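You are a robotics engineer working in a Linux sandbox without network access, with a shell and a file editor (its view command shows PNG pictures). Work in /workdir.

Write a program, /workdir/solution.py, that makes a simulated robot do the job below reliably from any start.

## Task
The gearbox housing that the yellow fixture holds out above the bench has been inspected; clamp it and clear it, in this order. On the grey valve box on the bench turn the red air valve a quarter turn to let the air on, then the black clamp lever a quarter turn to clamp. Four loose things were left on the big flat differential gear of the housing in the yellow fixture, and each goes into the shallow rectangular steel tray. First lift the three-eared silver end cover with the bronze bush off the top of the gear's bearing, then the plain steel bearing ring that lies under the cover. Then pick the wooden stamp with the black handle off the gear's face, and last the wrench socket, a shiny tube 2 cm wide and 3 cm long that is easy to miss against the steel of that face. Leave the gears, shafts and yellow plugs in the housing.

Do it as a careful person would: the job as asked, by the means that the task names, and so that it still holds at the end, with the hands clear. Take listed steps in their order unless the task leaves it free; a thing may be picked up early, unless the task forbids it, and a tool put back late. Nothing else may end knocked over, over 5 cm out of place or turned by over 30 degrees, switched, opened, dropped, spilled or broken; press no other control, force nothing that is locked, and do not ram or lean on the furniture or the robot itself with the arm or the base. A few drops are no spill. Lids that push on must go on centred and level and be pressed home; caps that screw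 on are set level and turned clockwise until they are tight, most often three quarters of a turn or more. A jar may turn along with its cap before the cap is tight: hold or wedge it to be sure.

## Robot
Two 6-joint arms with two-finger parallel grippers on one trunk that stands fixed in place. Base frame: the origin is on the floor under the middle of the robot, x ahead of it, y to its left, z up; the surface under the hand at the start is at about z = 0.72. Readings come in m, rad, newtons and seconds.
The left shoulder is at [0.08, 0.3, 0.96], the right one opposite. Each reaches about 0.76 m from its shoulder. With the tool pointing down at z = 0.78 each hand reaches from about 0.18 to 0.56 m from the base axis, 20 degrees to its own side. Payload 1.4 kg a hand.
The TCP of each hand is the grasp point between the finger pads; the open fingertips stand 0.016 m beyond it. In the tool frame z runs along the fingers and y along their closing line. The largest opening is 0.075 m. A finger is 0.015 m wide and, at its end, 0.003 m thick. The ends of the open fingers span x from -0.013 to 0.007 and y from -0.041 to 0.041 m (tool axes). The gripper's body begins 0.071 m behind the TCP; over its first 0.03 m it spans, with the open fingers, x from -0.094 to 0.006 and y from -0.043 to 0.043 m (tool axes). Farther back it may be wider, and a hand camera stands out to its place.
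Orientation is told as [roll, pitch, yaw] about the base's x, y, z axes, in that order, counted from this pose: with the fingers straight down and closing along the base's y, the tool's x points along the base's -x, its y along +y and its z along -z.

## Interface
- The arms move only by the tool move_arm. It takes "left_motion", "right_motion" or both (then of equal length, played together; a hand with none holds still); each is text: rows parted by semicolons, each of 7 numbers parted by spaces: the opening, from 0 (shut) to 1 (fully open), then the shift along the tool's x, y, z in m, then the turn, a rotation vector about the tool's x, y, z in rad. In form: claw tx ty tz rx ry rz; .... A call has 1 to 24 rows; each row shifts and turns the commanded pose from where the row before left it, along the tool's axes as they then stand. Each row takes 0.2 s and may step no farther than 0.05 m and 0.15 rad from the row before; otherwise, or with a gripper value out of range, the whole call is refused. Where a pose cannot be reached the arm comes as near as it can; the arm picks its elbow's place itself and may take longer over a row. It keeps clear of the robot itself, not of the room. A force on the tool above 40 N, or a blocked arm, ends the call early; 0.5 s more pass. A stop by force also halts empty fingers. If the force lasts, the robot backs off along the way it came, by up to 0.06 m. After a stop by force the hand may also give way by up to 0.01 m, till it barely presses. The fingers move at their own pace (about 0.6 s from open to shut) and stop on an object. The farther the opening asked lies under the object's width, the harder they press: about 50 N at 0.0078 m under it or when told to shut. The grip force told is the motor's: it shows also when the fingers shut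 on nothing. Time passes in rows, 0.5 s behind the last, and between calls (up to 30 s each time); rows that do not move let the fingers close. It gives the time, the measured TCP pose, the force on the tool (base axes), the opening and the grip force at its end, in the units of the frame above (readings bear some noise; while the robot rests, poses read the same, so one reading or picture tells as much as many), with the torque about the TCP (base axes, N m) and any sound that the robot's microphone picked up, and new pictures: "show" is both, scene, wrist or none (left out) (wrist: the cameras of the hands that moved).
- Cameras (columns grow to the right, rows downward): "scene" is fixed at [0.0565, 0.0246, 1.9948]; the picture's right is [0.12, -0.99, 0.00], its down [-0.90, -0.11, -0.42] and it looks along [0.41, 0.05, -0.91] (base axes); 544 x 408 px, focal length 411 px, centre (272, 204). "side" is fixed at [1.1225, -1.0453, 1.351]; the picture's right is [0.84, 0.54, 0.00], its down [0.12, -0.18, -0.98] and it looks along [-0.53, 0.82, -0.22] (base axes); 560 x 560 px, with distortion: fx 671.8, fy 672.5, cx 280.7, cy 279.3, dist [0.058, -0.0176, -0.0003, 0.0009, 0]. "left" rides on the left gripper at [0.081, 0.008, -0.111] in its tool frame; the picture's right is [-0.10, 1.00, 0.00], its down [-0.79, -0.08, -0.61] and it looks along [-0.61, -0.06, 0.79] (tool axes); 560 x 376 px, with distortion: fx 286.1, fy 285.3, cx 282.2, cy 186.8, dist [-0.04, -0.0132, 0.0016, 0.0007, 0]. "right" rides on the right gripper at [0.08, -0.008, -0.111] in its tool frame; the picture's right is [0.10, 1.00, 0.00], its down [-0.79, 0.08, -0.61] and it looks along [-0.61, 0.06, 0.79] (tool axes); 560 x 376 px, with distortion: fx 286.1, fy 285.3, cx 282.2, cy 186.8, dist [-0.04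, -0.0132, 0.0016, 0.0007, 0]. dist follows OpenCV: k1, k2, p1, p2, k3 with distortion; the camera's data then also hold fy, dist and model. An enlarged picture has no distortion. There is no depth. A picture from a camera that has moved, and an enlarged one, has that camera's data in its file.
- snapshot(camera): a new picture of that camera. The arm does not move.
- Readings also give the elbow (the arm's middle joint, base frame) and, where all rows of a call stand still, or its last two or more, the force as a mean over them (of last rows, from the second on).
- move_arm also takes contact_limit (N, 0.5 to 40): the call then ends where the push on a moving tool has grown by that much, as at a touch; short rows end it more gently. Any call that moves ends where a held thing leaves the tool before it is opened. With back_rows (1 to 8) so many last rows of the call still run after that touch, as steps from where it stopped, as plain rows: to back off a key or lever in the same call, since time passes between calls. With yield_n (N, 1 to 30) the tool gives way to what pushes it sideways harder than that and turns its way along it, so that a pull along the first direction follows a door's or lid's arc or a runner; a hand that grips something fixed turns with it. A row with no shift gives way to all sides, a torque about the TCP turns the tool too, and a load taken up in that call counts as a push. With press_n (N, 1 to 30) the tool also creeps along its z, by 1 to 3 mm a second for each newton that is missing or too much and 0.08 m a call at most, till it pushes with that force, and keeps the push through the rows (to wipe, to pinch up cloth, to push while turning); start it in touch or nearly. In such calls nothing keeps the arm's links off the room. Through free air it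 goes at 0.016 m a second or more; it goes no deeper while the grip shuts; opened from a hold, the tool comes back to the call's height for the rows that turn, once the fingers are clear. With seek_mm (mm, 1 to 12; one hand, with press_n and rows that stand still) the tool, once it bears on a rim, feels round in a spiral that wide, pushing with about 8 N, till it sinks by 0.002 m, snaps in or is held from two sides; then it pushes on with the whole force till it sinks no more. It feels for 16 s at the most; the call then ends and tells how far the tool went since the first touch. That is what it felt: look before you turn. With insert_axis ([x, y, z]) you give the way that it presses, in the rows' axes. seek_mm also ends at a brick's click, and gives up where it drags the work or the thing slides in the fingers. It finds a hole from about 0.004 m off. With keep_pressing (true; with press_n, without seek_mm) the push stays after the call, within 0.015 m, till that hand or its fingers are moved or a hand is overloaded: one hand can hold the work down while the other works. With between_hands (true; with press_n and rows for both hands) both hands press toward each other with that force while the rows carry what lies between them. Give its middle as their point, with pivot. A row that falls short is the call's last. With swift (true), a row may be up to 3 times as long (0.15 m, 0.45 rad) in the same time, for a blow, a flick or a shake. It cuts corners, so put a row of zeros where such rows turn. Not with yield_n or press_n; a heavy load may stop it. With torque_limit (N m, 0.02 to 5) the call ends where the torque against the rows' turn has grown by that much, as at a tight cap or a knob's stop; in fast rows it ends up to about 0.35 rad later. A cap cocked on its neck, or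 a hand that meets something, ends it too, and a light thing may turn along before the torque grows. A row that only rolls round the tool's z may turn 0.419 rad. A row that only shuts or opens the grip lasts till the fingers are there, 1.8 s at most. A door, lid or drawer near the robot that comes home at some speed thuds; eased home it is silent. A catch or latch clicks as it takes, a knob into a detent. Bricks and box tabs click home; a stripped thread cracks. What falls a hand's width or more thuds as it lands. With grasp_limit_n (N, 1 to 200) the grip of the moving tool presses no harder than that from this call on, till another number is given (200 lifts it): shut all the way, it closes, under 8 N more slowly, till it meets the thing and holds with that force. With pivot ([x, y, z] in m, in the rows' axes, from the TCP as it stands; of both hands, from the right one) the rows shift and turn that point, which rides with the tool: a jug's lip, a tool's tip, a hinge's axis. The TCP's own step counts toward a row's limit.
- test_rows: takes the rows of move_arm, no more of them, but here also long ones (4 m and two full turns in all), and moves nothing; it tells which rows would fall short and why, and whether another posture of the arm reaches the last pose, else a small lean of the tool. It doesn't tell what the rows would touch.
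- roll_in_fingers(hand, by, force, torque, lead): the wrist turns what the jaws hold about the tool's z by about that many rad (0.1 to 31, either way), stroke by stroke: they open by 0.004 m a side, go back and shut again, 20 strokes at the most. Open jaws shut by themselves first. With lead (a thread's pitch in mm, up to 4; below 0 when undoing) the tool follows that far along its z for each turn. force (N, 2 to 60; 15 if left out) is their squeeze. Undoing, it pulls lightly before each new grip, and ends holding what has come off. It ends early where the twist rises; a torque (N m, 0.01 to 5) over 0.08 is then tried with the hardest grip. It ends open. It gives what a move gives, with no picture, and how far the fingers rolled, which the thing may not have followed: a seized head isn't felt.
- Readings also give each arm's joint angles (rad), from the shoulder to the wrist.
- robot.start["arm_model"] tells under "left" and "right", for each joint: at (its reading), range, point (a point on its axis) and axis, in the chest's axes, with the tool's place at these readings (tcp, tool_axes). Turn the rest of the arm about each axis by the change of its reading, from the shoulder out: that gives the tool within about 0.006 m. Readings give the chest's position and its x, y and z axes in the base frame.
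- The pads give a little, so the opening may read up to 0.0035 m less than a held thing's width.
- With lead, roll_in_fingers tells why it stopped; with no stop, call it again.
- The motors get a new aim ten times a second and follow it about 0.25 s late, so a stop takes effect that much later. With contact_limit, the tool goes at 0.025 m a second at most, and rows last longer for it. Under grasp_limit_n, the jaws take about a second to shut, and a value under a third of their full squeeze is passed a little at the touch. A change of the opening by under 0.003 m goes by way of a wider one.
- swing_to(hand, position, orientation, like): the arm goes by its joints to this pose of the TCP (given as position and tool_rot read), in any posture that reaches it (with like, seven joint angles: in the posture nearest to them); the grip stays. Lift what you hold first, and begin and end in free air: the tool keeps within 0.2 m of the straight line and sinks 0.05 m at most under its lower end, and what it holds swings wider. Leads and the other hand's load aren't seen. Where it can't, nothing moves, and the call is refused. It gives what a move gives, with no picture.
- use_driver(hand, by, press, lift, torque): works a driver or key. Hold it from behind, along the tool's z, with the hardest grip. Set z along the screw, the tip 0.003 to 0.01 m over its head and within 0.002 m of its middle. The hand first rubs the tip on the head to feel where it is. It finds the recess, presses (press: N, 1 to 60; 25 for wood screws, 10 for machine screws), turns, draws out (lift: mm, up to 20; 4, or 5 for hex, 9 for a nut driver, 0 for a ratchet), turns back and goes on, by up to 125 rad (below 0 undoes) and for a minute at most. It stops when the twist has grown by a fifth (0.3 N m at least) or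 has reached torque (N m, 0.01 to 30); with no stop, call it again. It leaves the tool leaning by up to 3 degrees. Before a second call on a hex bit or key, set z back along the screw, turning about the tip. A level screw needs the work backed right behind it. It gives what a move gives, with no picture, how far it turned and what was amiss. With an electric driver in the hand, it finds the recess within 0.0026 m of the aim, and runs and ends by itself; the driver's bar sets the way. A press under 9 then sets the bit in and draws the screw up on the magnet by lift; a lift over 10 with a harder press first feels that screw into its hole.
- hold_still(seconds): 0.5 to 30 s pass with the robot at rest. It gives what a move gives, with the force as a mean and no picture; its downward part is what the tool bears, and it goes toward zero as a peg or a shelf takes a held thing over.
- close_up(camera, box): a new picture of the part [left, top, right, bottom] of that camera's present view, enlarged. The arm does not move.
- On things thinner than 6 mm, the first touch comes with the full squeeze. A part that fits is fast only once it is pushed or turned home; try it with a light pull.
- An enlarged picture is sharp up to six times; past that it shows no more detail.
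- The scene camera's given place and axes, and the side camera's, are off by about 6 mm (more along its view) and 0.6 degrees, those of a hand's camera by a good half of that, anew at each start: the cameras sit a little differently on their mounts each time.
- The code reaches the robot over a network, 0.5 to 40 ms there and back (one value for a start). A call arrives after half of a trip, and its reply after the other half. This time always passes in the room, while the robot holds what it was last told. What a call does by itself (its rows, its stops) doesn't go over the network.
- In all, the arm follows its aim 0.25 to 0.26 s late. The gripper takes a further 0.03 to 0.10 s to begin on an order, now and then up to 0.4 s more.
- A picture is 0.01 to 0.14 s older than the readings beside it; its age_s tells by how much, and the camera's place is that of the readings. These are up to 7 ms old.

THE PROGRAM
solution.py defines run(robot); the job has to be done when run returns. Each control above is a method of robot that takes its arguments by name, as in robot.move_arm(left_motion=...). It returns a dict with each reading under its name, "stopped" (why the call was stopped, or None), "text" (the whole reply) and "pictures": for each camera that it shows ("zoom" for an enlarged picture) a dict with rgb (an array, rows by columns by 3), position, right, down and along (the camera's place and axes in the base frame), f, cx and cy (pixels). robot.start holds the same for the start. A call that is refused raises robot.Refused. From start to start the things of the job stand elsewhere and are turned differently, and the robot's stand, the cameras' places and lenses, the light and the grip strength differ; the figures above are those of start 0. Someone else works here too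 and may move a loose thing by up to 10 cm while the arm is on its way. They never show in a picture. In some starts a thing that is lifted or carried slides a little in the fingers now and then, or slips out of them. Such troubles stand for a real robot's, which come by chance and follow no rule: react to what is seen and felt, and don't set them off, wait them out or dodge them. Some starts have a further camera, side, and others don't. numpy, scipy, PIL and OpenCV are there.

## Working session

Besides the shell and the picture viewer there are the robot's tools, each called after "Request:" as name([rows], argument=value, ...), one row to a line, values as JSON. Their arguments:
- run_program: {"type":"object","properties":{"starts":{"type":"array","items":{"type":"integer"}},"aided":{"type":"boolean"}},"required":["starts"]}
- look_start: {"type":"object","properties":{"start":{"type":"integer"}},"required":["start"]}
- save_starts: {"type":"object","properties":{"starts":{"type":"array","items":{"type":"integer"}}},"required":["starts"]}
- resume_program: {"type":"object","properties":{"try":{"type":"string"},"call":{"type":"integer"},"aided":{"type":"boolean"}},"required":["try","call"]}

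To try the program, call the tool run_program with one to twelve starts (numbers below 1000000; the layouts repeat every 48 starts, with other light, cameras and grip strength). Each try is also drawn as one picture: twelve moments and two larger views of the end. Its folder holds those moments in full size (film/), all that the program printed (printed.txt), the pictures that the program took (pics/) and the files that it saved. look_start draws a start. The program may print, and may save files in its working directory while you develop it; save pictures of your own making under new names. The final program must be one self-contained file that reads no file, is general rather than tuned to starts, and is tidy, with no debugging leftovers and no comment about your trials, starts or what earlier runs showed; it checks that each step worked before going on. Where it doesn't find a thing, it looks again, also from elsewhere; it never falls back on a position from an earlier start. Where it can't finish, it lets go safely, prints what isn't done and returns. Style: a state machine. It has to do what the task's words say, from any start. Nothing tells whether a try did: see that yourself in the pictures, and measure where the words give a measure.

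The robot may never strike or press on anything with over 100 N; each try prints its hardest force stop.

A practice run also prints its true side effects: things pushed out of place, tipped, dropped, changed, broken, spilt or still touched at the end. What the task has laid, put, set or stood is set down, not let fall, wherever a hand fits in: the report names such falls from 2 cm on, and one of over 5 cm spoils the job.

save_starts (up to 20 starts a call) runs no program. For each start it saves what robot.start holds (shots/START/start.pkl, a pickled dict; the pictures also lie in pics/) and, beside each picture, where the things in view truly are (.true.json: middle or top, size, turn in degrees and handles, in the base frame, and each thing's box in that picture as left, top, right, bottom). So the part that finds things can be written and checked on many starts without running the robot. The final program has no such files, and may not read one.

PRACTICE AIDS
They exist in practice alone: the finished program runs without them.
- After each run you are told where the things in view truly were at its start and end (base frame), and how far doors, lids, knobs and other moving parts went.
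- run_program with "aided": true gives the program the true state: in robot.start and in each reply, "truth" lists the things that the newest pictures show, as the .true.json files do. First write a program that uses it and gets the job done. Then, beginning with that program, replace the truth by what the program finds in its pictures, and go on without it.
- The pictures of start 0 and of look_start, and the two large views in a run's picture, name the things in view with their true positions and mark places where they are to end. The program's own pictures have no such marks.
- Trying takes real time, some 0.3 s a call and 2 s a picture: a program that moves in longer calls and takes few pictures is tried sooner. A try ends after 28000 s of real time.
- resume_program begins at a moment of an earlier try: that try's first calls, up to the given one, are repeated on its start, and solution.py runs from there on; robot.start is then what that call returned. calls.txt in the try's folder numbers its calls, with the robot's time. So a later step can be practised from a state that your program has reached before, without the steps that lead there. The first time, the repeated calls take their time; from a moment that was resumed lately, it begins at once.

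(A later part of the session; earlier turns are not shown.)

```bash
cd /workdir && cat src/60_ways*
```

```text
# ---------------------------------------------------------------- ways for the hand that clears the gear

SLOPE = 0.4  # of the way down to a part on the gear
HOLDS = np.array([(11, 0), (8, 1.5), (8, 3), (5, 3), (4, 0)]) / 1000  # of the fingertips: past a part's middle, raised
COLUMN = (0.99, 1.1, 1.27)  # heights of the stops in the free column of air between the robot and the housing


class Grip(NamedTuple):
    part: Part
    pose: Pose
    opening: float
    widths: tuple
    merit: float
    slide: float = 0  # degrees round the gear's axis, for a part that is to be slid aside and not lifted
    pull: float = 0   # metres, for one that is to be drawn nearer


def best(grips):
    return max(grips, key=lambda grip: grip.merit, default=None)


def tips_at(point, heading, dip, beyond):
    """The pose with the fingertips at the height of a point, and so far beyond it."""
    axes = attitude(heading, dip)
    return Pose(point + level(heading) * beyond - axes @ FINGERTIP, axes)


def way_to(pose):
    """Places of the TCP as it comes down to a grip on the gear."""
    return np.array([pose.moved(back, back * SLOPE).at for back in (0, 0.012, 0.024, 0.04, 0.06)])


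def way_from(pose):
    """Poses that draw the open fingers off a part that they have set down."""
    return pose.backed(0.02).moved(up=0.032), pose.moved(0.02, 0.08)


def hovering(pose, back):
    """Drawn back from a grip, at a height where the fingers pass over everything on the gear."""
    return pose.moved(back, FACE_Z + 0.1 - pose.point(FINGERTIP)[2])


def entry(pose):
    """Where the way to a pinch begins."""
    return pose.backed(0.08).moved(up=0.05)


def way_in(pose):
    """Places of the TCP on that way."""
    return np.array([pose.backed(back).at for back in (0.005, 0.015, 0.04, 0.08)] + [entry(pose).at])


def shunned(part, heading):
    return sum(0.005 * math.exp(-((heading - missed) / 12) ** 2) for missed in part.missed)


class Ways:
    """Chooses poses that the arm reaches and that keep the hand clear of things."""

    def __init__(self, cell, hand):
        self.cell, self.hand = cell, hand
        self.corners = np.sign(level(hand.heading_to(cell.tray.at)) @ cell.tray.axes)[:2]

    def off_housing(self, *poses):
        return self.cell.fixed(BULGES).distance(np.array([pose.point(KNUCKLE) for pose in poses])).min() > 0.065

    def feasible(self, *poses):
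        return self.off_housing(*poses) and self.hand.reaches(*poses)

    def before_gear(self, z):
        """A stop in the column. A laden hand keeps its dip as well as it can, so that the part stays level."""
        hand, heading = self.hand, self.hand.heading_to(self.cell.gear.at)
        at = self.cell.gear.at - level(heading) * np.interp(z, [1.15, 1.27], [0.26, 0.23])
        dip = np.interp(z, [0.93, 1.27], [60, 30])
        if hand.laden:
            dip = np.clip(angles_of(hand.pose().axes)[1], np.interp(z, COLUMN[:2], [26, 10]), 60)
        return hand.steepest(np.r_[at[:2], z], heading, dip + np.array([0, -4, 6, -8, 12, *range(-12, -70, -4)]))

    def upward(self):
        return [self.before_gear(z) for z in COLUMN if z > min(self.hand.pose().at[2] - 0.03, COLUMN[1])]

    def downward(self):
        return [self.before_gear(z) for z in COLUMN[::-1] if z < max(self.hand.pose().at[2] + 0.08, COLUMN[1])]

    def lookouts(self):
        """Raised poses in which the arm hides different parts of the bench."""
        top, hand = self.before_gear(COLUMN[-1]), self.hand
        poses = [top.swung(hand.chain.shoulder, -hand.outward * swing) for swing in (30, 55)]
        return [top] + [pose for pose in poses if abs(pose.heading()) < 80 and hand.reaches(pose)]

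    def over_gear(self, part):
        hand, at = self.hand, part.thing.at
        poses = [hovering(tips_at(at, hand.heading_to(at), dip, 0.0), 0.09) for dip in (20, 16, 12, 8, 4)]
        return next((pose for pose in poses if hand.reaches(pose.moved(back=-0.02))), poses[-1])

    def over_bench(self, thing):
        """A pose that shows the hand's camera much of a thing on the bench, and keeps a held part well over it."""
        hand, foot, hull, poses = self.hand, thing.footprint()[0], thing.hull(), []
        present = angles_of(hand.pose().axes)[1]
        for back, swing, dip in product((0.1, 0.06, 0.02, -0.04, -0.08), range(-60, 61, 20), range(46, 89, 6)):
            heading = hand.heading_to(foot) + swing
            pose = Pose(foot - level(heading) * back + UP * 0.16, attitude(heading, dip))
            cost = 0.015 * abs(dip - present) + 4 * abs(back) if hand.laden else 0.004 * abs(dip - 70)
            poses.append((hand.share_in_view(pose, hull) - cost - 0.003 * abs(swing), pose))
        for _, pose in sorted(poses, key=lambda pair: -pair[0]):
            if hand.clearance(*pose, FULL_OPENING, [TRUNK, self.cell.fixed(BULGES)]) > 0.025 and self.feasible(pose):
                return pose
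        raise Trouble('the %s hand cannot get over that part of the bench' % hand.side)

    def grips(self, part, headings=None, slide=0, ignored=None):
        """Ways to hold a part that stands on the gear, and to slide it some degrees round the gear's axis.

        Their merit is in the room round the fingers and the camera, a deep hold, and a bent elbow."""
        hand, cell, point = self.hand, self.cell, part.thing.at + UP * part.tips
        straight = hand.heading_to(point)
        loose, housing = [cell.fixed(GEAR), *cell.things_on('gear', part, ignored)], [cell.fixed(BULGES)]
        holds = HOLDS[HOLDS[:, 0] > part.past + 0.0035]
        for heading, (beyond, above) in product(headings or straight + np.arange(-54, 55, 3), holds):
            for dip in (*range(1, 6), *range(6, 31, 2)):
                pose = tips_at(point + UP * above, heading, dip, beyond)
                ends = [pose.swung(cell.gear.at, angle) for angle in {0, slide}]
                solved = [hand.solve(end) for end in ends]
                if not all(reached for _, reached in solved):
                    break
                room, gap = (min(hand.clearance(way_to(end), end.axes, part.opening, things).min() for end in ends)
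                             for things in (loose, housing))
                if room > 0.0 and gap > -0.008:
                    stretch = max(0.7 - min(angles[2] for angles, _ in solved), 0)
                    merit = (min(room, 0.006) + min(3 * gap - 0.004, gap, 0.008) + beyond - above / 2
                             + 2e-4 * min(dip, 20) - 0.12 * stretch ** 2 - 5e-5 * abs(heading - straight))
                    yield Grip(part, pose, part.opening, part.widths, merit - shunned(part, heading), slide)

    def plan_slide(self, part, least):
        """A grip that slides the stamp to where it leaves a part a grip of more than some merit, or None."""
        hand, stamp, centre = self.hand, self.cell.stamp, self.cell.gear.at
        free, merits = sorted(self.grips(part, ignored=stamp), key=lambda grip: -grip.merit)[:250], {}
        obstacles = [self.cell.fixed(HOUSING), *self.cell.things_on('gear', stamp, part)]
        for sense in (1, -1):
            for angle in sense * np.arange(8, 81, 8):
                slid = stamp.thing.swung(centre, angle)
                if min(thing.distance(slid.hull() + UP * 0.01).min() for thing in obstacles) < 0.006:
                    break
                rooms = [hand.clearance(way_to(grip.pose), grip.pose.axes, grip.opening, [slid]).min() for grip in free]
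                merits[angle] = max([-1.0] + [grip.merit + min(room - 0.012, 0) for grip, room in zip(free, rooms)])
        for angle in sorted(merits, key=lambda angle: 1e-4 * abs(angle) - merits[angle]):
            grip = merits[angle] > least and best(self.grips(stamp, slide=angle))
            if grip and grip.merit > 0.018:
                return grip
        return None

    def plan_pull(self, cover):
        """A pinch of the cover's nearest ear from above and below, to draw it a little nearer on the ring, or None."""
        hand, cell, ring, grips = self.hand, self.cell, self.cell.ring.thing, []
        ahead, opening, backs = level(hand.heading_to(ring.at)), 0.026, np.arange(0.011, 0.0185, 0.0005)
        pull = 0.013 + (cover.thing.at - ring.at) @ ahead
        ear = min((cover.thing.world(np.r_[at, 4] / 1000) for at in EARS.values()), key=ahead.dot)
        near = [cell.fixed(GEAR + BULGES), *cell.things_on('gear', cover, cell.ring)]
        for swing, roll in product(range(-30, 31, 5), (90, -90)):
            heading = bearing(cover.thing.at - ear) + swing
            axes = attitude(heading, 2) @ spin(roll)
            free = hand.clearance(ear - np.outer(backs, axes[:, 2]), axes, opening, [ring]) > 0.0
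            pose = Pose(ear, axes).backed(backs[free.argmax()])
            room = hand.clearance(way_in(pose), axes, opening, near).min()
            if pull > 0.008 and free.any() and room > 0.002 and hand.reaches(pose, entry(pose)):
                merit = min(room, 0.007) - backs[free.argmax()] - 5e-5 * abs(swing) - shunned(cover, heading) / 3
                grips.append(Grip(cover, pose, opening, (0.005, 0.013), merit, pull=pull))
        return best(grips)

    def plan_grip(self, part):
        """The best grip for a part on the gear; or, where that is cramped, one that makes more room first."""
        cell, grip = self.cell, best(self.grips(part))
        merit = grip.merit if grip else -0.002
        if part is cell.cover and merit < 0.02:
            grip = self.plan_pull(part) or grip
        if part is cell.ring and cell.stamp.thing and merit < 0.016:
            grip = self.plan_slide(part, merit + 0.002) or grip
        if not grip:
            raise Trouble('there is no room to take the %s' % part.name)
        return grip

    def pinch_poses(self, thing, pinch, dips):
        """Poses with the pads at a pinch and the fingers clear of what the thing lies on, and what each costs."""
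        hand, lifts = self.hand, np.arange(0, 0.0085, 0.001)
        straight, ground = hand.heading_to(thing.at), Thing([Solid((-50, 1), 60)], thing.footprint()[0])
        for twist, dip in product(range(0, 360, pinch.every), dips):
            point = thing.world((level(twist) * pinch.radius + UP * pinch.z) / 1000)
            across = thing.axes @ spin(twist) @ pinch.closing
            across *= math.copysign(1, across @ level(straight + 90))
            heading, roll = bearing(across) - 90, math.degrees(math.atan2(across[2], np.linalg.norm(across[:2])))
            axes = attitude(heading, dip, roll)
            places = point - axes @ PAD + UP * lifts[:, None]
            free = np.minimum(hand.clearance(places, axes, pinch.width / 1000 + 0.003, [thing, ground]),
                              hand.clearance(places, axes, pinch.opening(), [ground])) > -0.001
            if abs(roll) < 50 and free.any():
                cost = 1e-4 * abs(roll) + 4e-5 * abs(wrap(heading - straight))
                cost += 0.3 * lifts[free.argmax()] + 3e-5 * abs(dip - np.mean(dips))
                yield Pose(places[free.argmax()], axes), cost

    def plan_pinch(self, part):
        """The way to take up a fallen part, as it lies, that leaves the most room round the hand."""
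        hand, cell, grips = self.hand, self.cell, []
        if part.thing.at[2] > HIGH_UP:
            dips, margin, near = range(0, 41, 5), -0.006, [cell.fixed(GEAR), *cell.things_on('gear')]
        else:
            dips, margin = range(48, 91, 6), 0.01
            near = [cell.fixed(BLUE_TRAY), Thing(TRAY_WALLS, cell.tray.at, cell.tray.yaw), cell.box, *cell.levers,
                    *cell.things_on('tray')]
        for rank, pinch in enumerate(part.pinches):
            width, opening = pinch.width / 1000, pinch.opening()
            for pose, cost in self.pinch_poses(part.thing, pinch, dips):
                if self.feasible(pose, entry(pose)):
                    way = way_in(pose)
                    room = min(hand.clearance(way, pose.axes, opening, [part.thing, *near]).min(),
                               hand.clearance(way, pose.axes, opening, [TRUNK, cell.fixed(BULGES)]).min() - margin)
                    if room > 0.001:
                        merit = min(room, 0.008) - cost - 0.002 * rank - shunned(part, pose.heading())
                        grips.append(Grip(part, pose, opening, (max(width - 0.008, EMPTY), width + 0.008), merit))
        if not grips:
            raise Trouble('there is no room to take up the %s' % part.name)
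        return best(grips)

    def spots_for(self, part, tray, bounds):
        """The best spots for a part in a tray, and their merits: towards its corner, with room left for the rest."""
        spots = np.array([(x, y, 4) for x in range(-60, 61, 6) for y in range(-80, 81, 8)]) / 1000
        bias, spots = 0.06 * spots[:, :2] @ (self.corners * part.corner), tray.world(spots)
        room = np.min([thing.distance(spots + UP * 0.005) for thing in bounds], axis=0)
        room[TRUNK.distance(spots + UP * 0.12) < 0.065] = -1
        apart, size = np.linalg.norm(spots[:, None] - spots, axis=2), part.thing.footprint()[1]
        free, least = np.minimum(room, apart - size), np.minimum(room - size, 0.008)
        for other in (thing.footprint()[1] for thing in self.cell.things_on('gear')):
            then = np.argmax(np.minimum(free - other, 0.008) + 0.06 * apart, axis=1)
            least = np.minimum(least, free[np.arange(len(spots)), then] - other)
            free = np.minimum(free, apart[then] - other)
        merits = np.minimum(room - size, 0.01) + 2 * least + bias
        top = np.argsort(-merits)[:40]
        return spots[top], merits[top]

    def plan_place(self, grip, tray):
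        """A pose that sets a held part down in a tray, and the part as it will then lie."""
        hand, cell, part = self.hand, self.cell, grip.part
        foot, (held, steep, roll) = part.thing.footprint()[0], angles_of(grip.pose.axes)
        tips = grip.pose.point(FINGERTIP) - foot - level(held) * part.runs_on * (part.thing is part.stood)
        tips[2] = max(tips[2] - 0.001, 0.002)
        laid = cell.things_on('tray')
        bounds = [Thing(TRAY_WALLS, tray.at, tray.yaw), *(thing.plinth(12) for thing in laid)]
        (spots, merits), plans = self.spots_for(part, tray, bounds), []
        for swing, dip in product(range(-90, 91, 15), range(28, 89, 4)):
            heading = hand.heading_to(tray.at) + swing
            axes = attitude(heading, dip, roll)
            places = spots + spin(heading - held) @ tips - axes @ FINGERTIP
            gaps = hand.clearance(places, axes, grip.opening, [*bounds, *laid, cell.box, *cell.levers])
            for first, up in product((Pose(places[0], axes), hand.as_read(Pose(places[0], axes))), (0.0, 0.08)):
                raised = places - places[0] + first.at + UP * up
                gaps = np.minimum(gaps, hand.clearance(raised, first.axes, grip.opening, [TRUNK]) - 0.004)
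            most = min(places[0, 2] + (axes @ hand.mount.at)[2] - 0.018 - BENCH_Z, 0.008)
            tilt = abs(dip - steep)
            cost = max(2e-4 * tilt, 2e-3 * (tilt - 36)) + 5e-5 * abs(swing) + 3 * shunned(part, heading)
            scores = merits + np.minimum(gaps, most) - cost
            plans += [(score, Pose(at, axes), heading, spot) for score, at, spot in zip(scores, places, spots)]
        for _, pose, heading, spot in sorted(plans, key=lambda plan: -plan[0])[:2000]:
            if self.feasible(*way_from(pose), pose.moved(up=0.08), pose):
                return pose, part.thing.swung(foot, heading - held).shifted(spot - foot)
        raise Trouble('the tray is out of reach')
```

```bash
cd /workdir && cat src/10_geo* src/20_sh* 
```

```text
"""Turns the air valve and the clamp lever, then clears four loose parts off the gear into the steel tray.

Things are found by fitting outlines of their shapes to the pictures. The joints are too soft to trust their readings,
so each hand measures its own error by looking at the things that it is about to work on."""
import collections
import contextlib
import copy
import math
import re
from dataclasses import dataclass, field
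from itertools import islice, product
from typing import NamedTuple

import cv2
import numpy as np
from scipy.spatial.transform import Rotation

UP = np.array([0.0, 0.0, 1.0])
TOOL_DOWN = np.diag([-1.0, 1.0, -1.0])
WRIST = np.array([-0.045, 0.0, -0.24])  # in the tool's axes
KNUCKLE = np.array([-0.09, 0.0, -0.17])  # the wrist's motor, which stands out ahead of steep fingers


# ---------------------------------------------------------------- geometry

def rot(vector):
    return cv2.Rodrigues(np.asarray(vector, float))[0]


def rotvec(matrix):
    return Rotation.from_matrix(matrix).as_rotvec()


def level(angle):
    """The level unit vector at a heading in degrees."""
    return np.array([math.cos(math.radians(angle)), math.sin(math.radians(angle)), 0.0])


def bearing(vector):
    return math.degrees(math.atan2(vector[1], vector[0]))


def wrap(angle):
    return (angle + 180.0) % 360.0 - 180.0


def spin(angle):
    return rot(UP * math.radians(angle))


def attitude(heading, dip, roll=0.0):
    """Tool axes with the fingers along a heading, dipping below the horizon, and the jaws rolled from level."""
    return Rotation.from_euler('ZXY', [heading, roll, dip - 90.0], degrees=True).as_matrix() @ TOOL_DOWN


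def angles_of(axes):
    """The heading, dip and roll of tool axes."""
    heading, roll, pitch = Rotation.from_matrix(axes @ TOOL_DOWN).as_euler('ZXY', degrees=True)
    return heading, pitch + 90.0, roll


def squared(axes):
    """The rotation nearest to rounded axes."""
    u, _, vt = np.linalg.svd(axes)
    return u @ vt


class Pose(NamedTuple):
    at: np.ndarray
    axes: np.ndarray

    def point(self, local):
        return self.at + self.axes @ local

    def outward(self, local):
        return Pose(self.point(local.at), self.axes @ local.axes)

    def inward(self, other):
        return Pose((other.at - self.at) @ self.axes, self.axes.T @ other.axes)

    def heading(self):
        """Where the fingers point, or the hand faces if they point down."""
        return bearing(self.axes[:, 2] + self.axes[:, 0] * self.axes[2, 2])

    def moved(self, back=0.0, up=0.0):
        """Drawn back level, and raised."""
        return Pose(self.at - level(self.heading()) * back + UP * up, self.axes)

    def backed(self, distance):
        """Drawn back along the fingers."""
        return Pose(self.at - self.axes[:, 2] * distance, self.axes)

    def tipped(self, angle):
        """With the fingers turned up about the wrist."""
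        turn = rot([0.0, -math.radians(angle), 0.0])
        return self.outward(Pose(WRIST - turn @ WRIST, turn))

    def swung(self, centre, angle):
        return Pose(centre + spin(angle) @ (self.at - centre), spin(angle) @ self.axes)


def sample_line(line, spacing):
    """Evenly spaced points of a polyline, each with a second point a little farther on."""
    run = np.r_[0, np.cumsum(np.linalg.norm(np.diff(line, axis=0), axis=1))]
    count = max(1, round(run[-1] / spacing))
    steps = (np.arange(count)[:, None] + 0.5) * run[-1] / count + [0.0, 3e-4]
    return np.stack([np.interp(steps, run, line[:, k]) for k in range(3)], -1)


class Solid:
    """An upright prism or cone, in millimetres: a rectangle grown by a radius that may taper from foot to top.

    `seen` names the edges that show in pictures: foot, top, sides."""

    def __init__(self, z, radius=0.0, half=(0, 0), at=(0, 0), seen='fts', tint=None, filled=True, turn=0,
                 arc=(0, 360), bore=0.0):
        self.z, self.radius, self.bore, self.half, self.at = (np.broadcast_to(pair, 2) / 1000.0
                                                              for pair in (z, radius, bore, half, at))
        self.seen, self.tint, self.filled, self.axes = seen, tint, filled, spin(turn)[:2, :2]
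        self.middle = np.r_[self.at, self.z.mean()]
        angles = np.radians(np.linspace(*arc, 73) + 0.01)
        rays = np.stack([np.cos(angles), np.sin(angles)], 1)
        self.loops = [np.c_[(np.sign(rays) * self.half + size * rays) @ self.axes.T + self.at, np.full(73, height)]
                      for sizes in (self.radius, self.bore)[:1 + self.bore.any()]
                      for size, height in zip(sizes, self.z)]

    def edges(self, eye, spacing):
        foot, top = self.loops[:2]
        shown = [line for line, key in zip(self.loops, 'ftft') if key in self.seen]
        if 's' in self.seen:
            sight, middle = foot + top - 2 * eye, self.middle - eye
            spread = sight @ np.cross(middle, UP) / (sight @ middle)
            shown += [np.array([foot[i], top[i]]) for i in (spread.argmin(), spread.argmax())]
        return np.concatenate([sample_line(line, spacing) for line in shown])

    def distance(self, points):
        flat = np.abs((points[..., :2] - self.at) @ self.axes) - self.half
        x, y, z = flat[..., 0], flat[..., 1], points[..., 2]
        out = np.hypot(np.maximum(x, 0), np.maximum(y, 0)) + np.minimum(np.maximum(x, y), 0)
        across = out - np.interp(z, self.z, self.radius)
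        if self.bore.any():
            across = np.maximum(across, np.interp(z, self.z, self.bore) - out)
        along = np.maximum(self.z[0] - z, z - self.z[1])
        return np.where(along > 0, np.hypot(np.maximum(across, 0), along), np.maximum(across, along))


class Wire:
    """An edge through given points, in millimetres."""
    seen, tint, filled, middle = True, None, False, np.zeros(3)

    def __init__(self, points):
        self.points = np.array(points) / 1000.0

    def edges(self, eye, spacing):
        return sample_line(self.points, spacing)


class Thing:
    """A shape in some place: `at` is the origin of its solids, `turn` a heading in degrees or the shape's axes."""

    def __init__(self, shape, at, turn=0.0):
        self.shape, self.at = shape, np.array(at, float)
        self.axes = turn if np.ndim(turn) else spin(turn)
        self.yaw, self.upright = bearing(self.axes[:, 0]), self.axes[2, 2] > 0.99

    def world(self, local):
        return self.at + np.asarray(local, float) @ self.axes.T

    def local(self, points):
        return (points - self.at) @ self.axes

    def hull(self):
        return self.world(np.concatenate([line for solid in self.shape for line in solid.loops]))

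    def footprint(self):
        """The middle of the circle that it stands in, at the height of its lowest point, and that circle's radius."""
        hull = self.hull()
        middle, radius = cv2.minEnclosingCircle(np.float32(hull[:, :2] * 1000))
        return np.r_[np.divide(middle, 1000), hull[:, 2].min()], radius / 1000

    def plinth(self, height):
        """A disc over its footprint, so many millimetres high."""
        at, size = self.footprint()
        return Thing([Solid((-20, height), 1000 * size)], at)

    def shifted(self, shift):
        return Thing(self.shape, self.at + shift, self.axes)

    def swung(self, centre, angle):
        return Thing(self.shape, *Pose(self.at, self.axes).swung(centre, angle))

    def distance(self, points):
        local = self.local(points)
        return np.min([s.distance(local) for s in self.shape if s.filled] + [np.ones(local.shape[:-1])], axis=0)

    def hides(self, points, eye):
        sight = (eye - points) / np.linalg.norm(eye - points, axis=1, keepdims=True)
        rays = self.local(points[:, None] + sight[:, None] * np.geomspace(0.002, 0.13, 20)[:, None])
        hidden = np.zeros(len(points), bool)
        for solid in self.shape:
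            if solid.filled:
                near = np.abs(rays[..., 2] - solid.middle[2]) < np.ptp(solid.z) / 2
                hidden[np.nonzero(near)[0][solid.distance(rays[near]) < -0.0003]] = True
        return hidden

    def sketch(self, view, pixels):
        """Pairs of neighbouring points on the edges, with the tint and a spot inside the solid that each is on.

        Tints count only while the thing stands upright."""
        spacing = pixels * np.linalg.norm(self.at - view.eye) / view.f
        parts = [(solid, solid.edges(self.local(view.eye), spacing)) for solid in self.shape if solid.seen]
        return (self.world(np.concatenate([pairs for _, pairs in parts])),
                np.array([solid.tint if self.upright else None for solid, pairs in parts for _ in pairs]),
                self.world(np.concatenate([0.6 * pairs[:, 0] + 0.4 * solid.middle for solid, pairs in parts])))


# ---------------------------------------------------------------- shapes, in millimetres

def mark(z, radius=0.0, half=(0, 0), at=(0, 0), **more):
    """An outline that shows in pictures and takes no room."""
    return Solid(z, radius, half, at, seen='t', filled=False, **more)


BENCH_Z = 0.72
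FACE_Z = 1.161
HIGH_UP = 1.1  # what is higher than this is on the housing
BOX_HEIGHT = 0.055
SEAT = 0.040

GEAR = [Solid((-30, 0), 92, seen='t'), mark(0, 82), Solid((-1, 9), (65, 62), seen='t'), mark(9, 55),
        Solid((17, 20), 35.5, seen='fs'), Solid((20, 36), (35.5, 31), seen='ts'), Solid((9, 40), 27, seen='s')]
BOLTS = [(78, 106), (4, 115), (-46, 105), (-93, 68), (-113, -32), (-92, -74), (-41, -122), (3, -158)]
HOUSING = ([Solid((-200, -2), 111, seen=''), Solid((-20, -2), 15, (12, 0), (-117, 9), seen='', turn=-4),
            mark(-2, 104, arc=(90, 215)), mark(-2, 7, at=(-130, 9)), mark(-2, 15, at=(-129, 9), arc=(85, 265)),
            Solid((-200, -2), 1, (110, 45), (10, -120), seen='', turn=-42),
            Solid((-30, 30), 31, at=(55, -114), seen=''), Solid((30, 100), 10, at=(55, -114), seen=''),
            Solid((-30, 26), 31, at=(131, 12), seen='')]
           + [mark(-2, 4.5, at=bolt) for bolt in BOLTS]
           + [mark(-2, 9.5, at=bolt, arc=bearing(bolt) + np.array([-80, 80])) for bolt in BOLTS]
           + [Solid((-30, -2), 3, at=bolt, seen='') for bolt in BOLTS])
BULGES = ([solid for solid in HOUSING if solid.filled]
          + [Solid((-200, -2), radius, at=at, seen='')
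             for radius, at in (*zip((11, 11, 10, 11, 16, 13, 16, 16), BOLTS), (113, (0, 0)), (42, (-73, 33)),
                                (15, (-130, 9)), (15, (-117, 8)))])
RING = [Solid((0, 16), 34.3, bore=(31, 25.7))]
EARS = {angle: 40 * level(angle)[:2] for angle in (0, 120, 240)}
COVER = ([Solid((0, 8.5), 35, bore=15), Solid((8.5, 19), 27, bore=15), Solid((19, 31), 14.7, bore=11.7, tint='tan')]
         + [Solid((0, 8.5), 9, at=at, seen='ft', arc=(angle - 110, angle + 110)) for angle, at in EARS.items()]
         + [mark(z, 4.8, at=at) for at in EARS.values() for z in (0, 8.5)])
STAMP = [Solid((0, 3.5), 0, (24, 12), seen='f'), Solid((3.5, 18), 1, (24, 12), tint='tan'),
         Solid((18, 41), (7, 6.2), seen='s'), Solid((41, 54), (6.2, 12.3), seen='s'),
         Solid((54, 60), (12.3, 13), seen='s'), Solid((60, 68), (13, 8.3), seen='ts')]
SOCKET = [Solid((0, 28), 9.5)]
TRAY = [Solid((0, 25), 12, (73, 93), filled=False, seen='t'), mark(2, 6, (73, 93))]
VALVE_BOX = [Solid((-55, 0), 3, (66, 121), (25, -90)), mark(0, 0, (7.5, 40), (-31.5, -20)),
             mark(0, 0, (7.5, 45), (-31.5, -150)), Solid((-41, -11), 0, (0, 75), (-45.5, -90), filled=False)]


def lever(tint):
    return [Solid((0, 22), 10.5, seen='fs', tint=tint), Solid((14, 32), 2, (33.5, 3.5), (26, 0), tint=tint)]


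FINGER_EDGES = [[(4.4, 41.2, 16.3), (4.4, 45, -8.7), (4.4, 61, -46.7)], [(4.4, 37.3, 13.3), (4.4, 42, -54.5)],
                [(1.4, 38.5, 17.3), (-1.6, 38, 16.5), (-7.6, 38, 14.3), (-19.6, 38.5, 2.3), (-32.8, 39, -12.7),
                 (-48, 40.4, -29)], [(4.4, 45, -61.2), (4.4, 60, -60.9)]]
OPEN_FINGERS = [Wire(np.array(edge) * [1, side, 1]) for edge in FINGER_EDGES for side in (1, -1)]
FINGER_SECTIONS = [(15, -8, 3.5), (8, -14, 4.5), (0, -21, 6), (-9, -29, 7.5), (-20, -39, 12), (-32, -50, 17),
                   (-46, -62, 23.5), (-60, -70, 23.5)]  # place along the finger, upper edge, thickness
GRIPPER_BODY = np.array(list(product((0.006, -0.094), (-0.045, 0.045), (-0.068, -0.1))))
FULL_OPENING = 0.075
EMPTY = 0.0015  # the most that the jaws read when they are shut on nothing
FINGERTIP = np.array([0.0065, 0.0, 0.016])  # its lower corner
PAD = np.array([-0.002, 0.0, 0.006])
BLACK_PIVOT = np.array([0.0, -0.125, 0.0])
TRAY_WALLS = [Solid((0, 25), 1, half, at, seen='') for side in (1, -1)
              for half, at in (((2, 104), (82 * side, 0)), ((84, 2), (0, 102 * side)))]
BENCH = [Solid((-470, -441), 0, (215, 450), (-170, -275), seen='')]  # its front part, from the gear's face
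BLUE_TRAY = ([Solid((-441, -423), 1, (3, 170), (-114, -59), seen='')]
             + [Solid((-441, -415), 27, at=(-67, y), seen='') for y in (61, -19, -99, -179)])
TRUNK = Thing([Solid((820, 905), 10, (125, 420), (50, 0), seen='')]
              + [Solid((905, 1010), 60, at=(70, 300 * side), seen='') for side in (1, -1)], np.zeros(3))
```

```bash
cd /workdir && cat src/30_vis*; cat dev/debug.py; cat dev/st4.py
```

```text
# ---------------------------------------------------------------- pictures and model fitting

class View:
    """A picture without distortion, and the pinhole camera that took it."""

    def __init__(self, picture):
        self.eye = np.array(picture['position'], float)
        self.axes = squared(np.stack([picture[k] for k in ('right', 'down', 'along')], 1))
        self.f = float(picture['f'])
        self.centre = np.array([picture['cx'], picture['cy']]) - 0.5
        self.rgb = np.ascontiguousarray(picture['rgb'])
        self.size = np.array(self.rgb.shape[1::-1])
        if picture.get('dist') is not None:
            ideal = np.array([[self.f, 0, self.centre[0]], [0, self.f, self.centre[1]], [0, 0, 1]])
            real = ideal.copy()
            real[1, 1] = picture.get('fy', self.f)
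            maps = cv2.initUndistortRectifyMap(real, np.array(picture['dist'], float), None, ideal,
                                               tuple(self.size), cv2.CV_32FC1)
            self.rgb = cv2.remap(self.rgb, *maps, cv2.INTER_CUBIC, borderMode=cv2.BORDER_REPLICATE)
        self.tone = np.log(self.rgb.astype(np.float32) + 15)
        self.tone -= np.median(self.tone - self.tone.mean(2, keepdims=True), axis=(0, 1)) + np.median(self.tone)
        self.maps, self.blind = {}, []  # the latter: outlines in the picture of what is in the camera's way

    def placed(self, pose):
        view = copy.copy(self)
        view.eye, view.axes = pose
        return view

    def pixels(self, points):
        local = (points - self.eye) @ self.axes
        return self.centre + self.f * local[..., :2] / np.maximum(local[..., 2:], 1e-3)

    def on_plane(self, pixels, z):
        rays = np.concatenate([(pixels - self.centre) / self.f, np.ones_like(pixels[..., :1])], -1) @ self.axes.T
        return self.eye + rays * (z - self.eye[2]) / rays[..., 2:]

    def shows(self, points, border=2):
        pixels = self.pixels(points)
        return ((pixels > border) & (pixels < self.size - 1 - border)).all(-1)

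    def unblocked(self, points):
        mask = np.zeros(self.size[::-1], np.uint8)
        for outline in self.blind:
            cv2.fillConvexPoly(mask, cv2.convexHull(np.int32(outline)), 1)
        columns, rows = np.int32(np.clip(self.pixels(points), 0, self.size - 1)).T
        return cv2.dilate(mask, np.ones((9, 9)))[rows, columns] == 0

    def covered(self, balls):
        """The pixels that show balls, each given by its centre and radius."""
        mask = np.zeros(self.size[::-1], np.uint8)
        for centre, radius in balls:
            size = self.f * radius / max((centre - self.eye) @ self.axes[:, 2], radius)
            cv2.circle(mask, [int(value) for value in self.pixels(centre)], int(size), 1, -1)
        return mask > 0

    def detail(self):
        """The picture without its shading."""
        return cv2.GaussianBlur(self.tone, (0, 0), 0.8) - cv2.GaussianBlur(self.tone, (0, 0), 2.5)

    def edge_map(self, blur):
        """Edge strength, evened out over the picture, as a vector at twice the edge's angle."""
        if blur not in self.maps:
            tone = cv2.GaussianBlur(self.tone, (0, 0), 1.0)
            du, dv = cv2.Sobel(tone, -1, 1, 0) / 8, cv2.Sobel(tone, -1, 0, 1) / 8
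            power = (du * du + dv * dv).mean(2)
            scale = cv2.GaussianBlur(power, (0, 0), 2.5) + 0.5 * power + 0.012 ** 2
            vectors = np.dstack([(dv * dv - du * du).mean(2) / scale, (-2 * du * dv).mean(2) / scale])
            self.maps[blur] = cv2.GaussianBlur(vectors, (0, 0), blur) if blur else vectors
        return self.maps[blur]

    def tint_map(self, tint):
        """From 0 to 1: how much each pixel has that colour."""
        if tint not in self.maps:
            red, green, blue = cv2.split(cv2.GaussianBlur(self.tone, (0, 0), 0.7))
            self.maps[tint] = {
                'tan': np.exp(-((red - green - 0.19) / 0.12) ** 2 - ((green - blue - 0.42) / 0.24) ** 2),
                'red': np.clip((red - green - np.abs(green - blue) - 0.15) / 0.3, 0, 1),
                'black': np.clip((-np.maximum(red, blue) - 0.15) / 0.5, 0, 1)}[tint]
        return self.maps[tint]


class Sketch:
    """What a view would show of some things, to be scored for many trial moves of them at once."""

    def __init__(self, view, things, others=(), border=4, most=600):
        pairs, tints, spots = map(np.concatenate, zip(*(thing.sketch(view, 2.5) for thing in things)))
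        free = view.shows(pairs[:, 0], border) & view.unblocked(pairs[:, 0])
        for thing in (*things, *others):
            free[free] = ~thing.hides(pairs[free, 0], view.eye)
        _, apart = np.unique(view.pixels(pairs[free, 0]) // 3 @ [1, 10000], return_index=True)
        kept = np.nonzero(free)[0][np.sort(apart)][::len(apart) // most + 1]
        self.view, self.pairs = view, pairs[kept]
        self.spots = {tint: spots[kept][tints[kept] == tint] for tint in sorted(set(tints[kept]) - {None})}

    def scores(self, turns, shifts, blur=0):
        """Edge and tint scores when the things' points p go to turn @ p + shift."""
        view = self.view
        matrices = np.float32(view.axes.T @ turns)
        offsets = np.float32((shifts - view.eye) @ view.axes)[..., None]

        def project(points):
            local = matrices @ np.float32(points.T) + offsets
            scale = np.float32(view.f) / np.maximum(local[:, 2], 1e-3)
            return local[:, 0] * scale + np.float32(view.centre[0]), local[:, 1] * scale + np.float32(view.centre[1])

        if not len(self.pairs):
            return np.zeros((2, len(turns)))
        (u, v), (du, dv) = project(self.pairs[:, 0]), project(self.pairs[:, 1])
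        du, dv = du - u, dv - v
        seen = cv2.remap(view.edge_map(blur), u, v, cv2.INTER_LINEAR)
        edges = (seen[..., 0] * (du * du - dv * dv) + seen[..., 1] * 2 * du * dv) / (du * du + dv * dv + 1e-9)
        tints = [cv2.remap(view.tint_map(tint), *project(spots), cv2.INTER_LINEAR).mean(1)
                 for tint, spots in self.spots.items()]
        return np.array([edges.mean(1), np.mean(tints, axis=0) if tints else np.zeros(len(turns))])

    def information(self, pivot):
        """How firmly the edges pin down a shift and a turn about the pivot: an inverse covariance."""
        points = self.pairs[:, 0]
        pixels = self.view.pixels(points)
        across = (self.view.pixels(self.pairs[:, 1]) - pixels)[:, ::-1] * [1, -1]
        across /= np.linalg.norm(across, axis=1, keepdims=True) + 1e-9
        moves = [*np.eye(3), *(np.cross(axis, points - pivot) for axis in np.eye(3))]
        slopes = np.array([((self.view.pixels(points + 1e-5 * move) - pixels) * across).sum(1) for move in moves]) * 1e5
        return 5 * slopes @ slopes.T / len(points)


class Fit:
    """The rigid move of sketched things that their view bears out best, found by differential evolution.

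    The move is a shift (m) and a turn (rad) about the pivot; the columns of `spread` span the likely moves."""

    def __init__(self, sketch, pivot, spread, samples=2000, pull=0.02, allowed=None):
        self.sketch, self.pivot, self.spread = sketch, np.array(pivot, float), np.array(spread, float)
        self.pull, self.allowed, self.free = pull, allowed, self.spread.any(axis=0)
        random = np.random.default_rng(0)
        pool = random.uniform(-1, 1, (samples, 6))
        if allowed:
            pool = pool[allowed(self.pivot + pool @ self.spread[:3].T)]
        merits = np.concatenate([self.merits(part, 2.5) for part in np.array_split(pool, samples // 500 + 1)])
        size = 120 if samples > 1000 else 50
        pool = pool[np.argsort(-merits)[:size]]
        for blur, rounds, leaders in ((2.5, 12, size // 2), (1.2, 12, size // 4), (0, 22, size // 10)):
            merits = self.merits(pool, blur)
            for _ in range(rounds):
                leader = pool[random.choice(np.argsort(-merits)[:leaders], size)]
                stride = random.uniform(0.2, 0.9, (size, 1))
                near = np.argsort(np.linalg.norm((leader[:, None] - pool) * self.free, axis=2), axis=1)
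                a, b = pool[near[np.arange(size), random.integers(0, size // 4, (2, size))]]
                trials = leader + stride * (a - b) + random.normal(0, 0.004 * (blur + 0.3), (size, 6))
                trials = np.clip(trials, -1.5, 1.5)
                gains = self.merits(trials, blur)
                better = gains > merits
                pool[better], merits[better] = trials[better], gains[better]
        best = pool[merits.argmax()][None]
        self.move = self.spread @ best[0]
        (self.turn,), (self.shift,) = self.moves(best)
        self.edges, self.tint = sketch.scores(*self.moves(best))[:, 0]

    def moves(self, trials):
        turns = Rotation.from_rotvec(trials @ self.spread[3:].T).as_matrix()
        return turns, self.pivot - turns @ self.pivot + trials @ self.spread[:3].T

    def merits(self, trials, blur):
        edges, tints = self.sketch.scores(*self.moves(trials), blur)
        merits = edges + (0.05 + 0.1 * blur) * tints - self.pull * trials ** 2 @ self.free
        if self.allowed:
            merits -= ~self.allowed(self.pivot + trials @ self.spread[:3].T)
        return merits

    def carried(self, thing):
        return Thing(thing.shape, self.turn @ thing.at + self.shift, self.turn @ thing.axes)

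    def undone(self, pose):
        """A camera's or hand's pose, moved the other way, so that the things may stay where they are."""
        return Pose(self.shift, self.turn).inward(pose)


def seek(view, things, reach, swing=0.0, others=(), samples=2000, allowed=None, rise=0.0, tilt=0.0):
    """The things, moved together to fit a view, and the fit.

    They slide by up to reach and rise (m), and turn by up to swing and tilt (degrees)."""
    spread = np.r_[np.broadcast_to(reach, 2), rise, np.radians([tilt, tilt, swing])]
    for border, most in ((-999, 150), (4, 600)):
        fit = Fit(Sketch(view, things, others, border, most), things[0].at, np.diag(spread), samples, 0.005, allowed)
        things = [fit.carried(thing) for thing in things]
        spread, samples = np.minimum(spread, np.repeat([0.004, 0.08], 3)), 500
    return things, fit


def likeliest(finds):
    """Of pairs of something and its fit, the one that the picture bears out best."""
    return max(finds, key=lambda find: find[1].edges)


def recognise(view, part, spot, reach, others):
    """How a part lies near a spot on a surface, beside other things, and how well that fits the view.

    It is tried on its rests, and then as leaning on something."""
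    steps = np.arange(-reach, reach + 0.001, 0.003)
    shifts = np.array([(x, y, 0) for x, y in product(steps, steps) if math.hypot(x, y) < reach + 0.005])
    shifts = shifts[np.min([other.distance(spot + shifts + UP * 0.015) for other in others], axis=0) > 0.005]
    if not len(shifts):
        return None, 0.0
    turns, found = np.broadcast_to(np.eye(3), (len(shifts), 3, 3)), []
    for (tilt, twist), play in [(rest, 2) for rest in part.rests] + [(lean, 18) for lean in part.leans]:
        if play > 2 and max(score for _, score in found) > 0.6:
            break
        guesses = []
        for heading in range(0, 360, 15):
            thing = Thing(part.shape, spot, spin(heading) @ rot([0, math.radians(tilt), 0]) @ spin(twist))
            thing = thing.shifted(spot - thing.footprint()[0])
            merits = Sketch(view, [thing], most=150).scores(turns, shifts, 3.0)[0]
            guesses.append((merits.max(), thing.shifted(shifts[merits.argmax()])))
        for _, thing in sorted(guesses, key=lambda guess: -guess[0])[:2]:
            (thing,), fit = seek(view, [thing], 0.005, 10, samples=1000, tilt=play)
            found.append((thing, fit.edges - 0.005 * play))
    return max(found, key=lambda pair: pair[1])


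def patches(mask):
    """The middles of the patches in a mask, the largest first."""
    _, _, stats, middles = cv2.connectedComponentsWithStats(np.uint8(mask))
    areas = stats[1:, cv2.CC_STAT_AREA]
    return [middles[1 + k] for k in np.argsort(-areas) if areas[k] >= 8]


def odd_spot(view, gear, others):
    """Where a small upright thing breaks the circles of the gear's turned face, and how clearly."""
    radii = np.arange(0.057, 0.0895, 0.001)
    face = (gear.at + np.array([level(angle) for angle in np.arange(0, 360, 0.75)])[:, None] * radii[:, None]
            + UP * np.interp(radii, [0.062, 0.065], [0.0095, 0.0005])[:, None])
    tone = cv2.remap(cv2.GaussianBlur(view.tone, (0, 0), 0.8), np.float32(view.pixels(face)), None, cv2.INTER_LINEAR)
    steps = np.abs(2 * tone - np.roll(tone, 2, 0) - np.roll(tone, -2, 0)).mean(2)
    steps = np.clip(steps / np.maximum(np.median(steps, axis=0), np.median(steps) + 1e-4) - 2, 0, 4)
    face = face.reshape(-1, 3)
    hidden = np.any([thing.hides(face, view.eye) for thing in (gear, *others)], axis=0)
    steps[cv2.dilate(np.uint8(hidden).reshape(steps.shape), np.ones((9, 7))) > 0] = 0
    slopes, grid = (view.eye - face) / (view.eye - face)[:, 2:], np.arange(-0.1005, 0.101, 0.001)
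    votes = [np.histogram2d(*(face - gear.at + slopes * (z - face[:, 2:])).T[:2], grid, weights=steps.ravel())[0]
             for z in gear.at[2] + np.linspace(0.004, 0.024, 5)]
    votes = cv2.GaussianBlur(np.mean(votes, axis=0), (0, 0), 5)
    return gear.at + np.r_[grid[list(np.unravel_index(votes.argmax(), votes.shape))] + 0.0005, 0], votes.max()


# ================================================================ development logging
import time as _time, traceback as _tb
np.set_printoptions(suppress=True, linewidth=220, precision=1)
_S = {'n': 0, 'truth': {}, 't0': _time.time(), 'job': None, 'sim': 0}
_NAMES = {id(COVER): 'bearing end cover', id(RING): 'bearing outer ring', id(STAMP): 'inspection stamp', id(SOCKET): 'socket', id(TRAY): 'steel drip tray'}

def _log(*a):
    with open('log.txt', 'a') as f: print('[%5.1f]' % _S['sim'], *a, file=f)
    if a[0] in ('  SOUND',) or a[0].startswith('END'): print('[%5.1f]' % _S['sim'], *[str(x)[:150] for x in a])

def _save(view, things, tag, others=()):
    _S['n'] += 1
    s = 2 if view.size[0] == 560 else 1.5
    im = cv2.resize(view.rgb, None, fx=s, fy=s, interpolation=cv2.INTER_CUBIC)
    for u, v in np.rint((view.pixels(Sketch(view, things, others, 0, 3000).pairs[:, 0]) + .5) * s - .5).astype(int):
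        im[v, max(u - 1, 0):u + 1] = (255, 0, 0)
    if view.size[0] == 560: im = im[::-1, ::-1].copy()
    cv2.putText(im, '%d %s' % (_S['n'], tag), (6, im.shape[0] - 8), 0, 0.7, (255, 255, 0), 2)
    cv2.imwrite('d%03d.jpg' % _S['n'], im[..., ::-1])
    return _S['n']

_fit = Fit.__init__
def _f(self, *a, **k):
    _fit(self, *a, **k); _S['fit'] = self
_lk = likeliest
def likeliest(finds):
    out = _lk(list(finds)); _S['fit'] = out[1]; return out
Fit.__init__ = _f

def dip_of(a): return angles_of(a)[1] if abs(a[2, 1]) < 0.8 else -np.degrees(np.arcsin(a[2, 2]))
def _tilt(t): return np.degrees(np.arccos(np.clip(t.axes[2, 2], -1, 1)))
_seek = seek
def seek(view, things, *a, **k):
    out, fit = _seek(view, things, *a, **k)
    if _S.get('quiet'): return out, fit
    name = _NAMES.get(id(things[0].shape), 'other%d' % len(things[0].shape))
    n = [_save(v, out, name) for v in [view] if (v.size[0] == 560 and name != 'steel drip tray') or v.f > 600]
    _log('  seek', name, n, 'at', out[0].at * 1000, 'yaw %.0f' % out[0].yaw, 'moved', (out[0].at - things[0].at) * 1000, 'e %.2f t %.2f' % (fit.edges, fit.tint))
    return out, fit
_rec = recognise
def recognise(view, part, spot, reach, others):
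    _S['quiet'] = 1; t, e = _rec(view, part, spot, reach, others); _S['quiet'] = 0
    if t is None: return t, e
    _log('  recognise', _NAMES[id(part.shape)], _save(view, [t], 'recognise %.2f' % e), 'spot', spot * 1000, 'foot', t.footprint()[0] * 1000, 'tilt %.0f e %.2f' % (_tilt(t), e))
    return t, e
_lr = Cell.leaning_ring
def _lrr(self, view):
    _S['quiet'] = 1; t, e = _lr(self, view); _S['quiet'] = 0
    _log('  leaning', _save(view, [t], 'leaning %.2f' % e), t.at * 1000, 'e %.2f' % e); return t, e
Cell.leaning_ring = _lrr
_chg = Cell.changes
def _c(self, part):
    out = list(_chg(self, part)); _S['n'] += 1; im = self.scene.rgb.copy(); im[np.isnan(self.bare_detail() - self.backdrop)] //= 2; im = cv2.resize(im, None, fx=1.5, fy=1.5)
    for k, p in enumerate(out): cv2.putText(im, str(k), tuple(int(x) for x in self.scene.pixels(p) * 1.5), 0, 0.5, (255, 0, 0), 1)
    cv2.imwrite('d%03d.jpg' % _S['n'], im[..., ::-1]); _log('  changes', _S['n'], len(out)); return out
Cell.changes = _c

import pickle as _pk
_look = Hand.look
def _l(self):
    v = _look(self); _S['look'] = v; return v
Hand.look = _l
_odd = odd_spot
def odd_spot(*a):
    out = _odd(*a); _log('  odd_spot', out[0] * 1000, '%.2f' % out[1]); return out
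_reg = Hand.register
def _err(h):
    p, r = h.pose(), h.reading()
    return (p.at - r.at) * 1000, np.degrees(rotvec(r.axes.T @ p.axes))
def _r(self, things, *a, **k):
    prior = copy.deepcopy(self.beliefs[self.site]); view = None
    try:
        view = _reg(self, things, *a, **k)
    finally:
        f = _S['fit']; v = f.sketch.view; v = v.placed(f.undone(Pose(v.eye, v.axes)))
        n = _save(v, things, 'reg %s %.2f' % (self.site, f.edges))
        now = _err(self); post = self.beliefs[self.site]; self.beliefs[self.site] = prior; old = _err(self); self.beliefs[self.site] = post
        _log('  register', self.site, n, 'e %.2f' % f.edges, 'off', now[0], now[1], 'change', now[0] - old[0], now[1] - old[1], 'q', np.degrees(post.error[:6]), post.error[6:] * 1000)
        names = {id(globals()[k]): k for k in ('COVER', 'RING', 'STAMP', 'SOCKET', 'TRAY', 'VALVE_BOX')}
        _pk.dump(dict(n=n, site=self.site, side=self.side, jpg=cv2.imencode('.png', v.rgb)[1], f=v.f, centre=v.centre, eye=v.eye, axes=v.axes, mount=tuple(self.mount), laden=bool(self.laden),
                      reply={k: x for k, x in self.reply.items() if k.startswith(self.side)}, e=f.edges, truth=_S.get('raw'),
                      things=[(names.get(id(t.shape), 'gear' if len(t.shape) > 9 else t.shape[0].tint), t.at, t.yaw) for t in things]), open('look%03d.pkl' % n, 'wb'))
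    return view
Hand.register = _r

_follow = Hand.follow
def _s(self, goals, pace, *a, **k):
    _follow(self, goals, pace, *a, **k)
    _log('  move', goals[-1].at * 1000, 'dip %.0f' % dip_of(goals[-1].axes), 'miss', (goals[-1].at - self.pose().at) * 1000, 'lag', (self.command.at - self.reading().at) * 1000, 'w %.1f' % (self.width() * 1000), 'elbow', self.reply[self.side + '_joint angles'][3])
Hand.follow = _s

_aim = Hand.aim
def _a(self, point):
    t, b = _S['sim'], point - self.pose().at; _aim(self, point)
    _log('  aim', point * 1000, 'from', b * 1000, 'to', (point - self.pose().at) * 1000, 'dip %.1f' % dip_of(self.pose().axes), 'F', self.force())
Hand.aim = _a
Hand.force = lambda self: np.array(self.reply[self.side + '_contact_force'])

_send = Hand.send
def _se(self, rows, **k):
    try: return _send(self, rows, **k)
    finally:
        _S['sim'] = self.reply['time_s']; _S.setdefault('trace', []).append(0)
        if 'heard:' in self.reply['text']: _log('  heard', re.search('heard:.*', self.reply['text'])[0])
        if self.reply['stopped']: _log('  STOP', self.reply['stopped'])
        if 'out of reach' in self.reply['text']: _log('  STOP', re.search('out of reach.*', self.reply['text'])[0][40:])
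        _r = self.reading()
        with open('moves.txt', 'a') as f: print('[%5.1f]' % _S['sim'], self.side, len(rows), 'cmd', self.command.at * 1000, 'read-cmd', (_r.at - self.command.at) * 1000, np.degrees(rotvec(_r.axes @ self.command.axes.T)), 'F', self.force(), 'T', self.reply[self.side + '_torque'], 'w %.1f' % (self.width() * 1000), np.round(self.reply[self.side + '_joint angles'], 2).tolist(), repr([l for l in self.reply['text'].split('\n') if not l.startswith(('left_', 'right_', 'chest', 'time_s', 'left joints', 'right joints'))]), file=f)
        if not np.any(rows): _log('  jaws', self.claw, self.width(), 'F', self.force())
Hand.send = _se

class _Robot:
    def __init__(self, r): self._r = r
    def __getattr__(self, k):
        f = getattr(self._r, k)
        if k not in ('snapshot', 'close_up'): return f
        def g(**kw):
            out = f(**kw)
            _S['raw'] = out.get('truth')
            for t in out.get('truth') or []:
                if t['name'] in list(_NAMES.values()) + ['red air valve', 'black clamp lever']:
                    c = np.array(t['centre']); old = _S['truth'].get(t['name'])
                    if old is None or np.linalg.norm(c - old) > 0.0015:
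                        _log('    TRUTH', t['name'], c * 1000, t.get('yaw'), 'tilt', t.get('tilt'), t.get('foot_top_z')); _S['truth'][t['name']] = c
            return out
        return g

def _grip(self, out):
    p = out.pose; cl = lambda th: 1000 * self.hand.clearance(p.at, p.axes, out.opening, th)
    _log('  plan_grip', out.part.name, 'slide', out.slide or round(out.pull, 4), p.at * 1000, 'heading %.0f dip %.0f merit %.1f' % (bearing(p.axes[:, 2]), dip_of(p.axes), out.merit * 1000), 'room %.1f gap %.1f' % (cl([self.cell.fixed(GEAR)] + self.cell.things_on('gear', out.part)), cl([self.cell.fixed(BULGES)])), 'q', np.round(self.hand.solve(p)[0], 2).tolist())

def _wrap(cls, name):
    f = getattr(cls, name)
    def g(self, *a, **k):
        if name == 'close_in': _grip(self.ways, self.grip)
        if cls is Job: _log('STATE', name, getattr(self.cell.next_part(), 'name', ''), 'real %.0f' % (_time.time() - _S['t0']))
        try: out = f(self, *a, **k)
        except Trouble as e:
            _log('TROUBLE', e); raise
        if name == 'plan_place':
            p = out[0]; obs = [Thing(TRAY_WALLS, a[1].at, a[1].yaw), self.cell.box, TRUNK] + self.cell.things_on('tray')
            _log('  ' + name, p.at * 1000, np.array(angles_of(p.axes)), 'gap %.1f' % (1000 * self.hand.clearance(p.at, p.axes, a[0].opening, obs)), 'local', a[1].local(out[1].footprint()[0]) * 1000)
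        if name == 'plan_pinch':
            _log('  ' + name, out.pose.at * 1000, np.array(angles_of(out.pose.axes)), 'local', a[0].thing.local(out.pose.point(PAD)) * 1000, 'opening %.0f merit %.1f' % (out.opening * 1000, out.merit * 1000))
        if name == 'plan_grip': _grip(self, out)
        return out
    g.__name__ = name
    setattr(cls, name, g)
_STATES = 'survey look_again view_levers turn_lever leave_levers view_bench meet_tray view_gear choose_grip draw_nearer approach close_in slide_aside lift carry lay_down check_laid withdraw recover search view_astray pinch give_up'.split()
for _n in _STATES: _wrap(Job, _n)
for _n in ('plan_grip', 'plan_pinch', 'plan_place'): _wrap(Ways, _n)

_carry = Job.carry
def _cr(self):
    out = _carry(self)
    if self.grip.part is self.cell.socket and not _S.get('bare'):
        _S['bare'] = 1; _log('  BARE', '%.2f' % _odd(self.cell.close_up(self.cell.gear.at, 0.13), self.cell.gear, [])[1])
    return out
_cr.__name__ = 'carry'; Job.carry = _cr

_run = run
def run(robot):
    try: _run(_Robot(robot))
    except Trouble: pass
    except Exception: print(_tb.format_exc()[-500:]); _log(_tb.format_exc())
    _log('END real %.0f' % (_time.time() - _S['t0']))
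import re,glob,sys
rows=[]
for f in sorted(glob.glob('runs/06[5-9]_start*/log.txt')+glob.glob('runs/07*_start*/log.txt')):
    if len(sys.argv)>1 and f.split('/')[1][:3] not in sys.argv[1:]: continue
    L=open(f).read().split('\n')
    for i,l in enumerate(L):
        if 'STATE lift' in l and ('cover' in l or 'ring' in l):
            prev=[x for x in L[max(0,i-8):i] if ' move ' in x]
            ms=[]
            for x in L[i+1:i+7]:
                if ' move ' in x: ms.append(x)
                if 'STATE' in x: break
            def p(x):
                v=[[float(a) for a in m.split()] for m in re.findall(r'\[([^\]]*)\]',x)]
                return v[1][2],v[2][2],v[3][2],float(x.split()[-1]),float(re.search(r'dip (\S+)',x)[1])
            if not prev or not ms or p(ms[0])[0]<1000: continue
            rows.append((p(prev[-1])[3],'%-14s %-5s dip%2.0f e0 %.2f | '%(f.split('/')[1],l.split()[-3],p(ms[0])[4],p(prev[-1])[3])+' | '.join('miss%+3.0f lag%+3.0f e%.2f'%p(m)[1:4] for m in ms)))
for _,r in sorted(rows): print(r)
```

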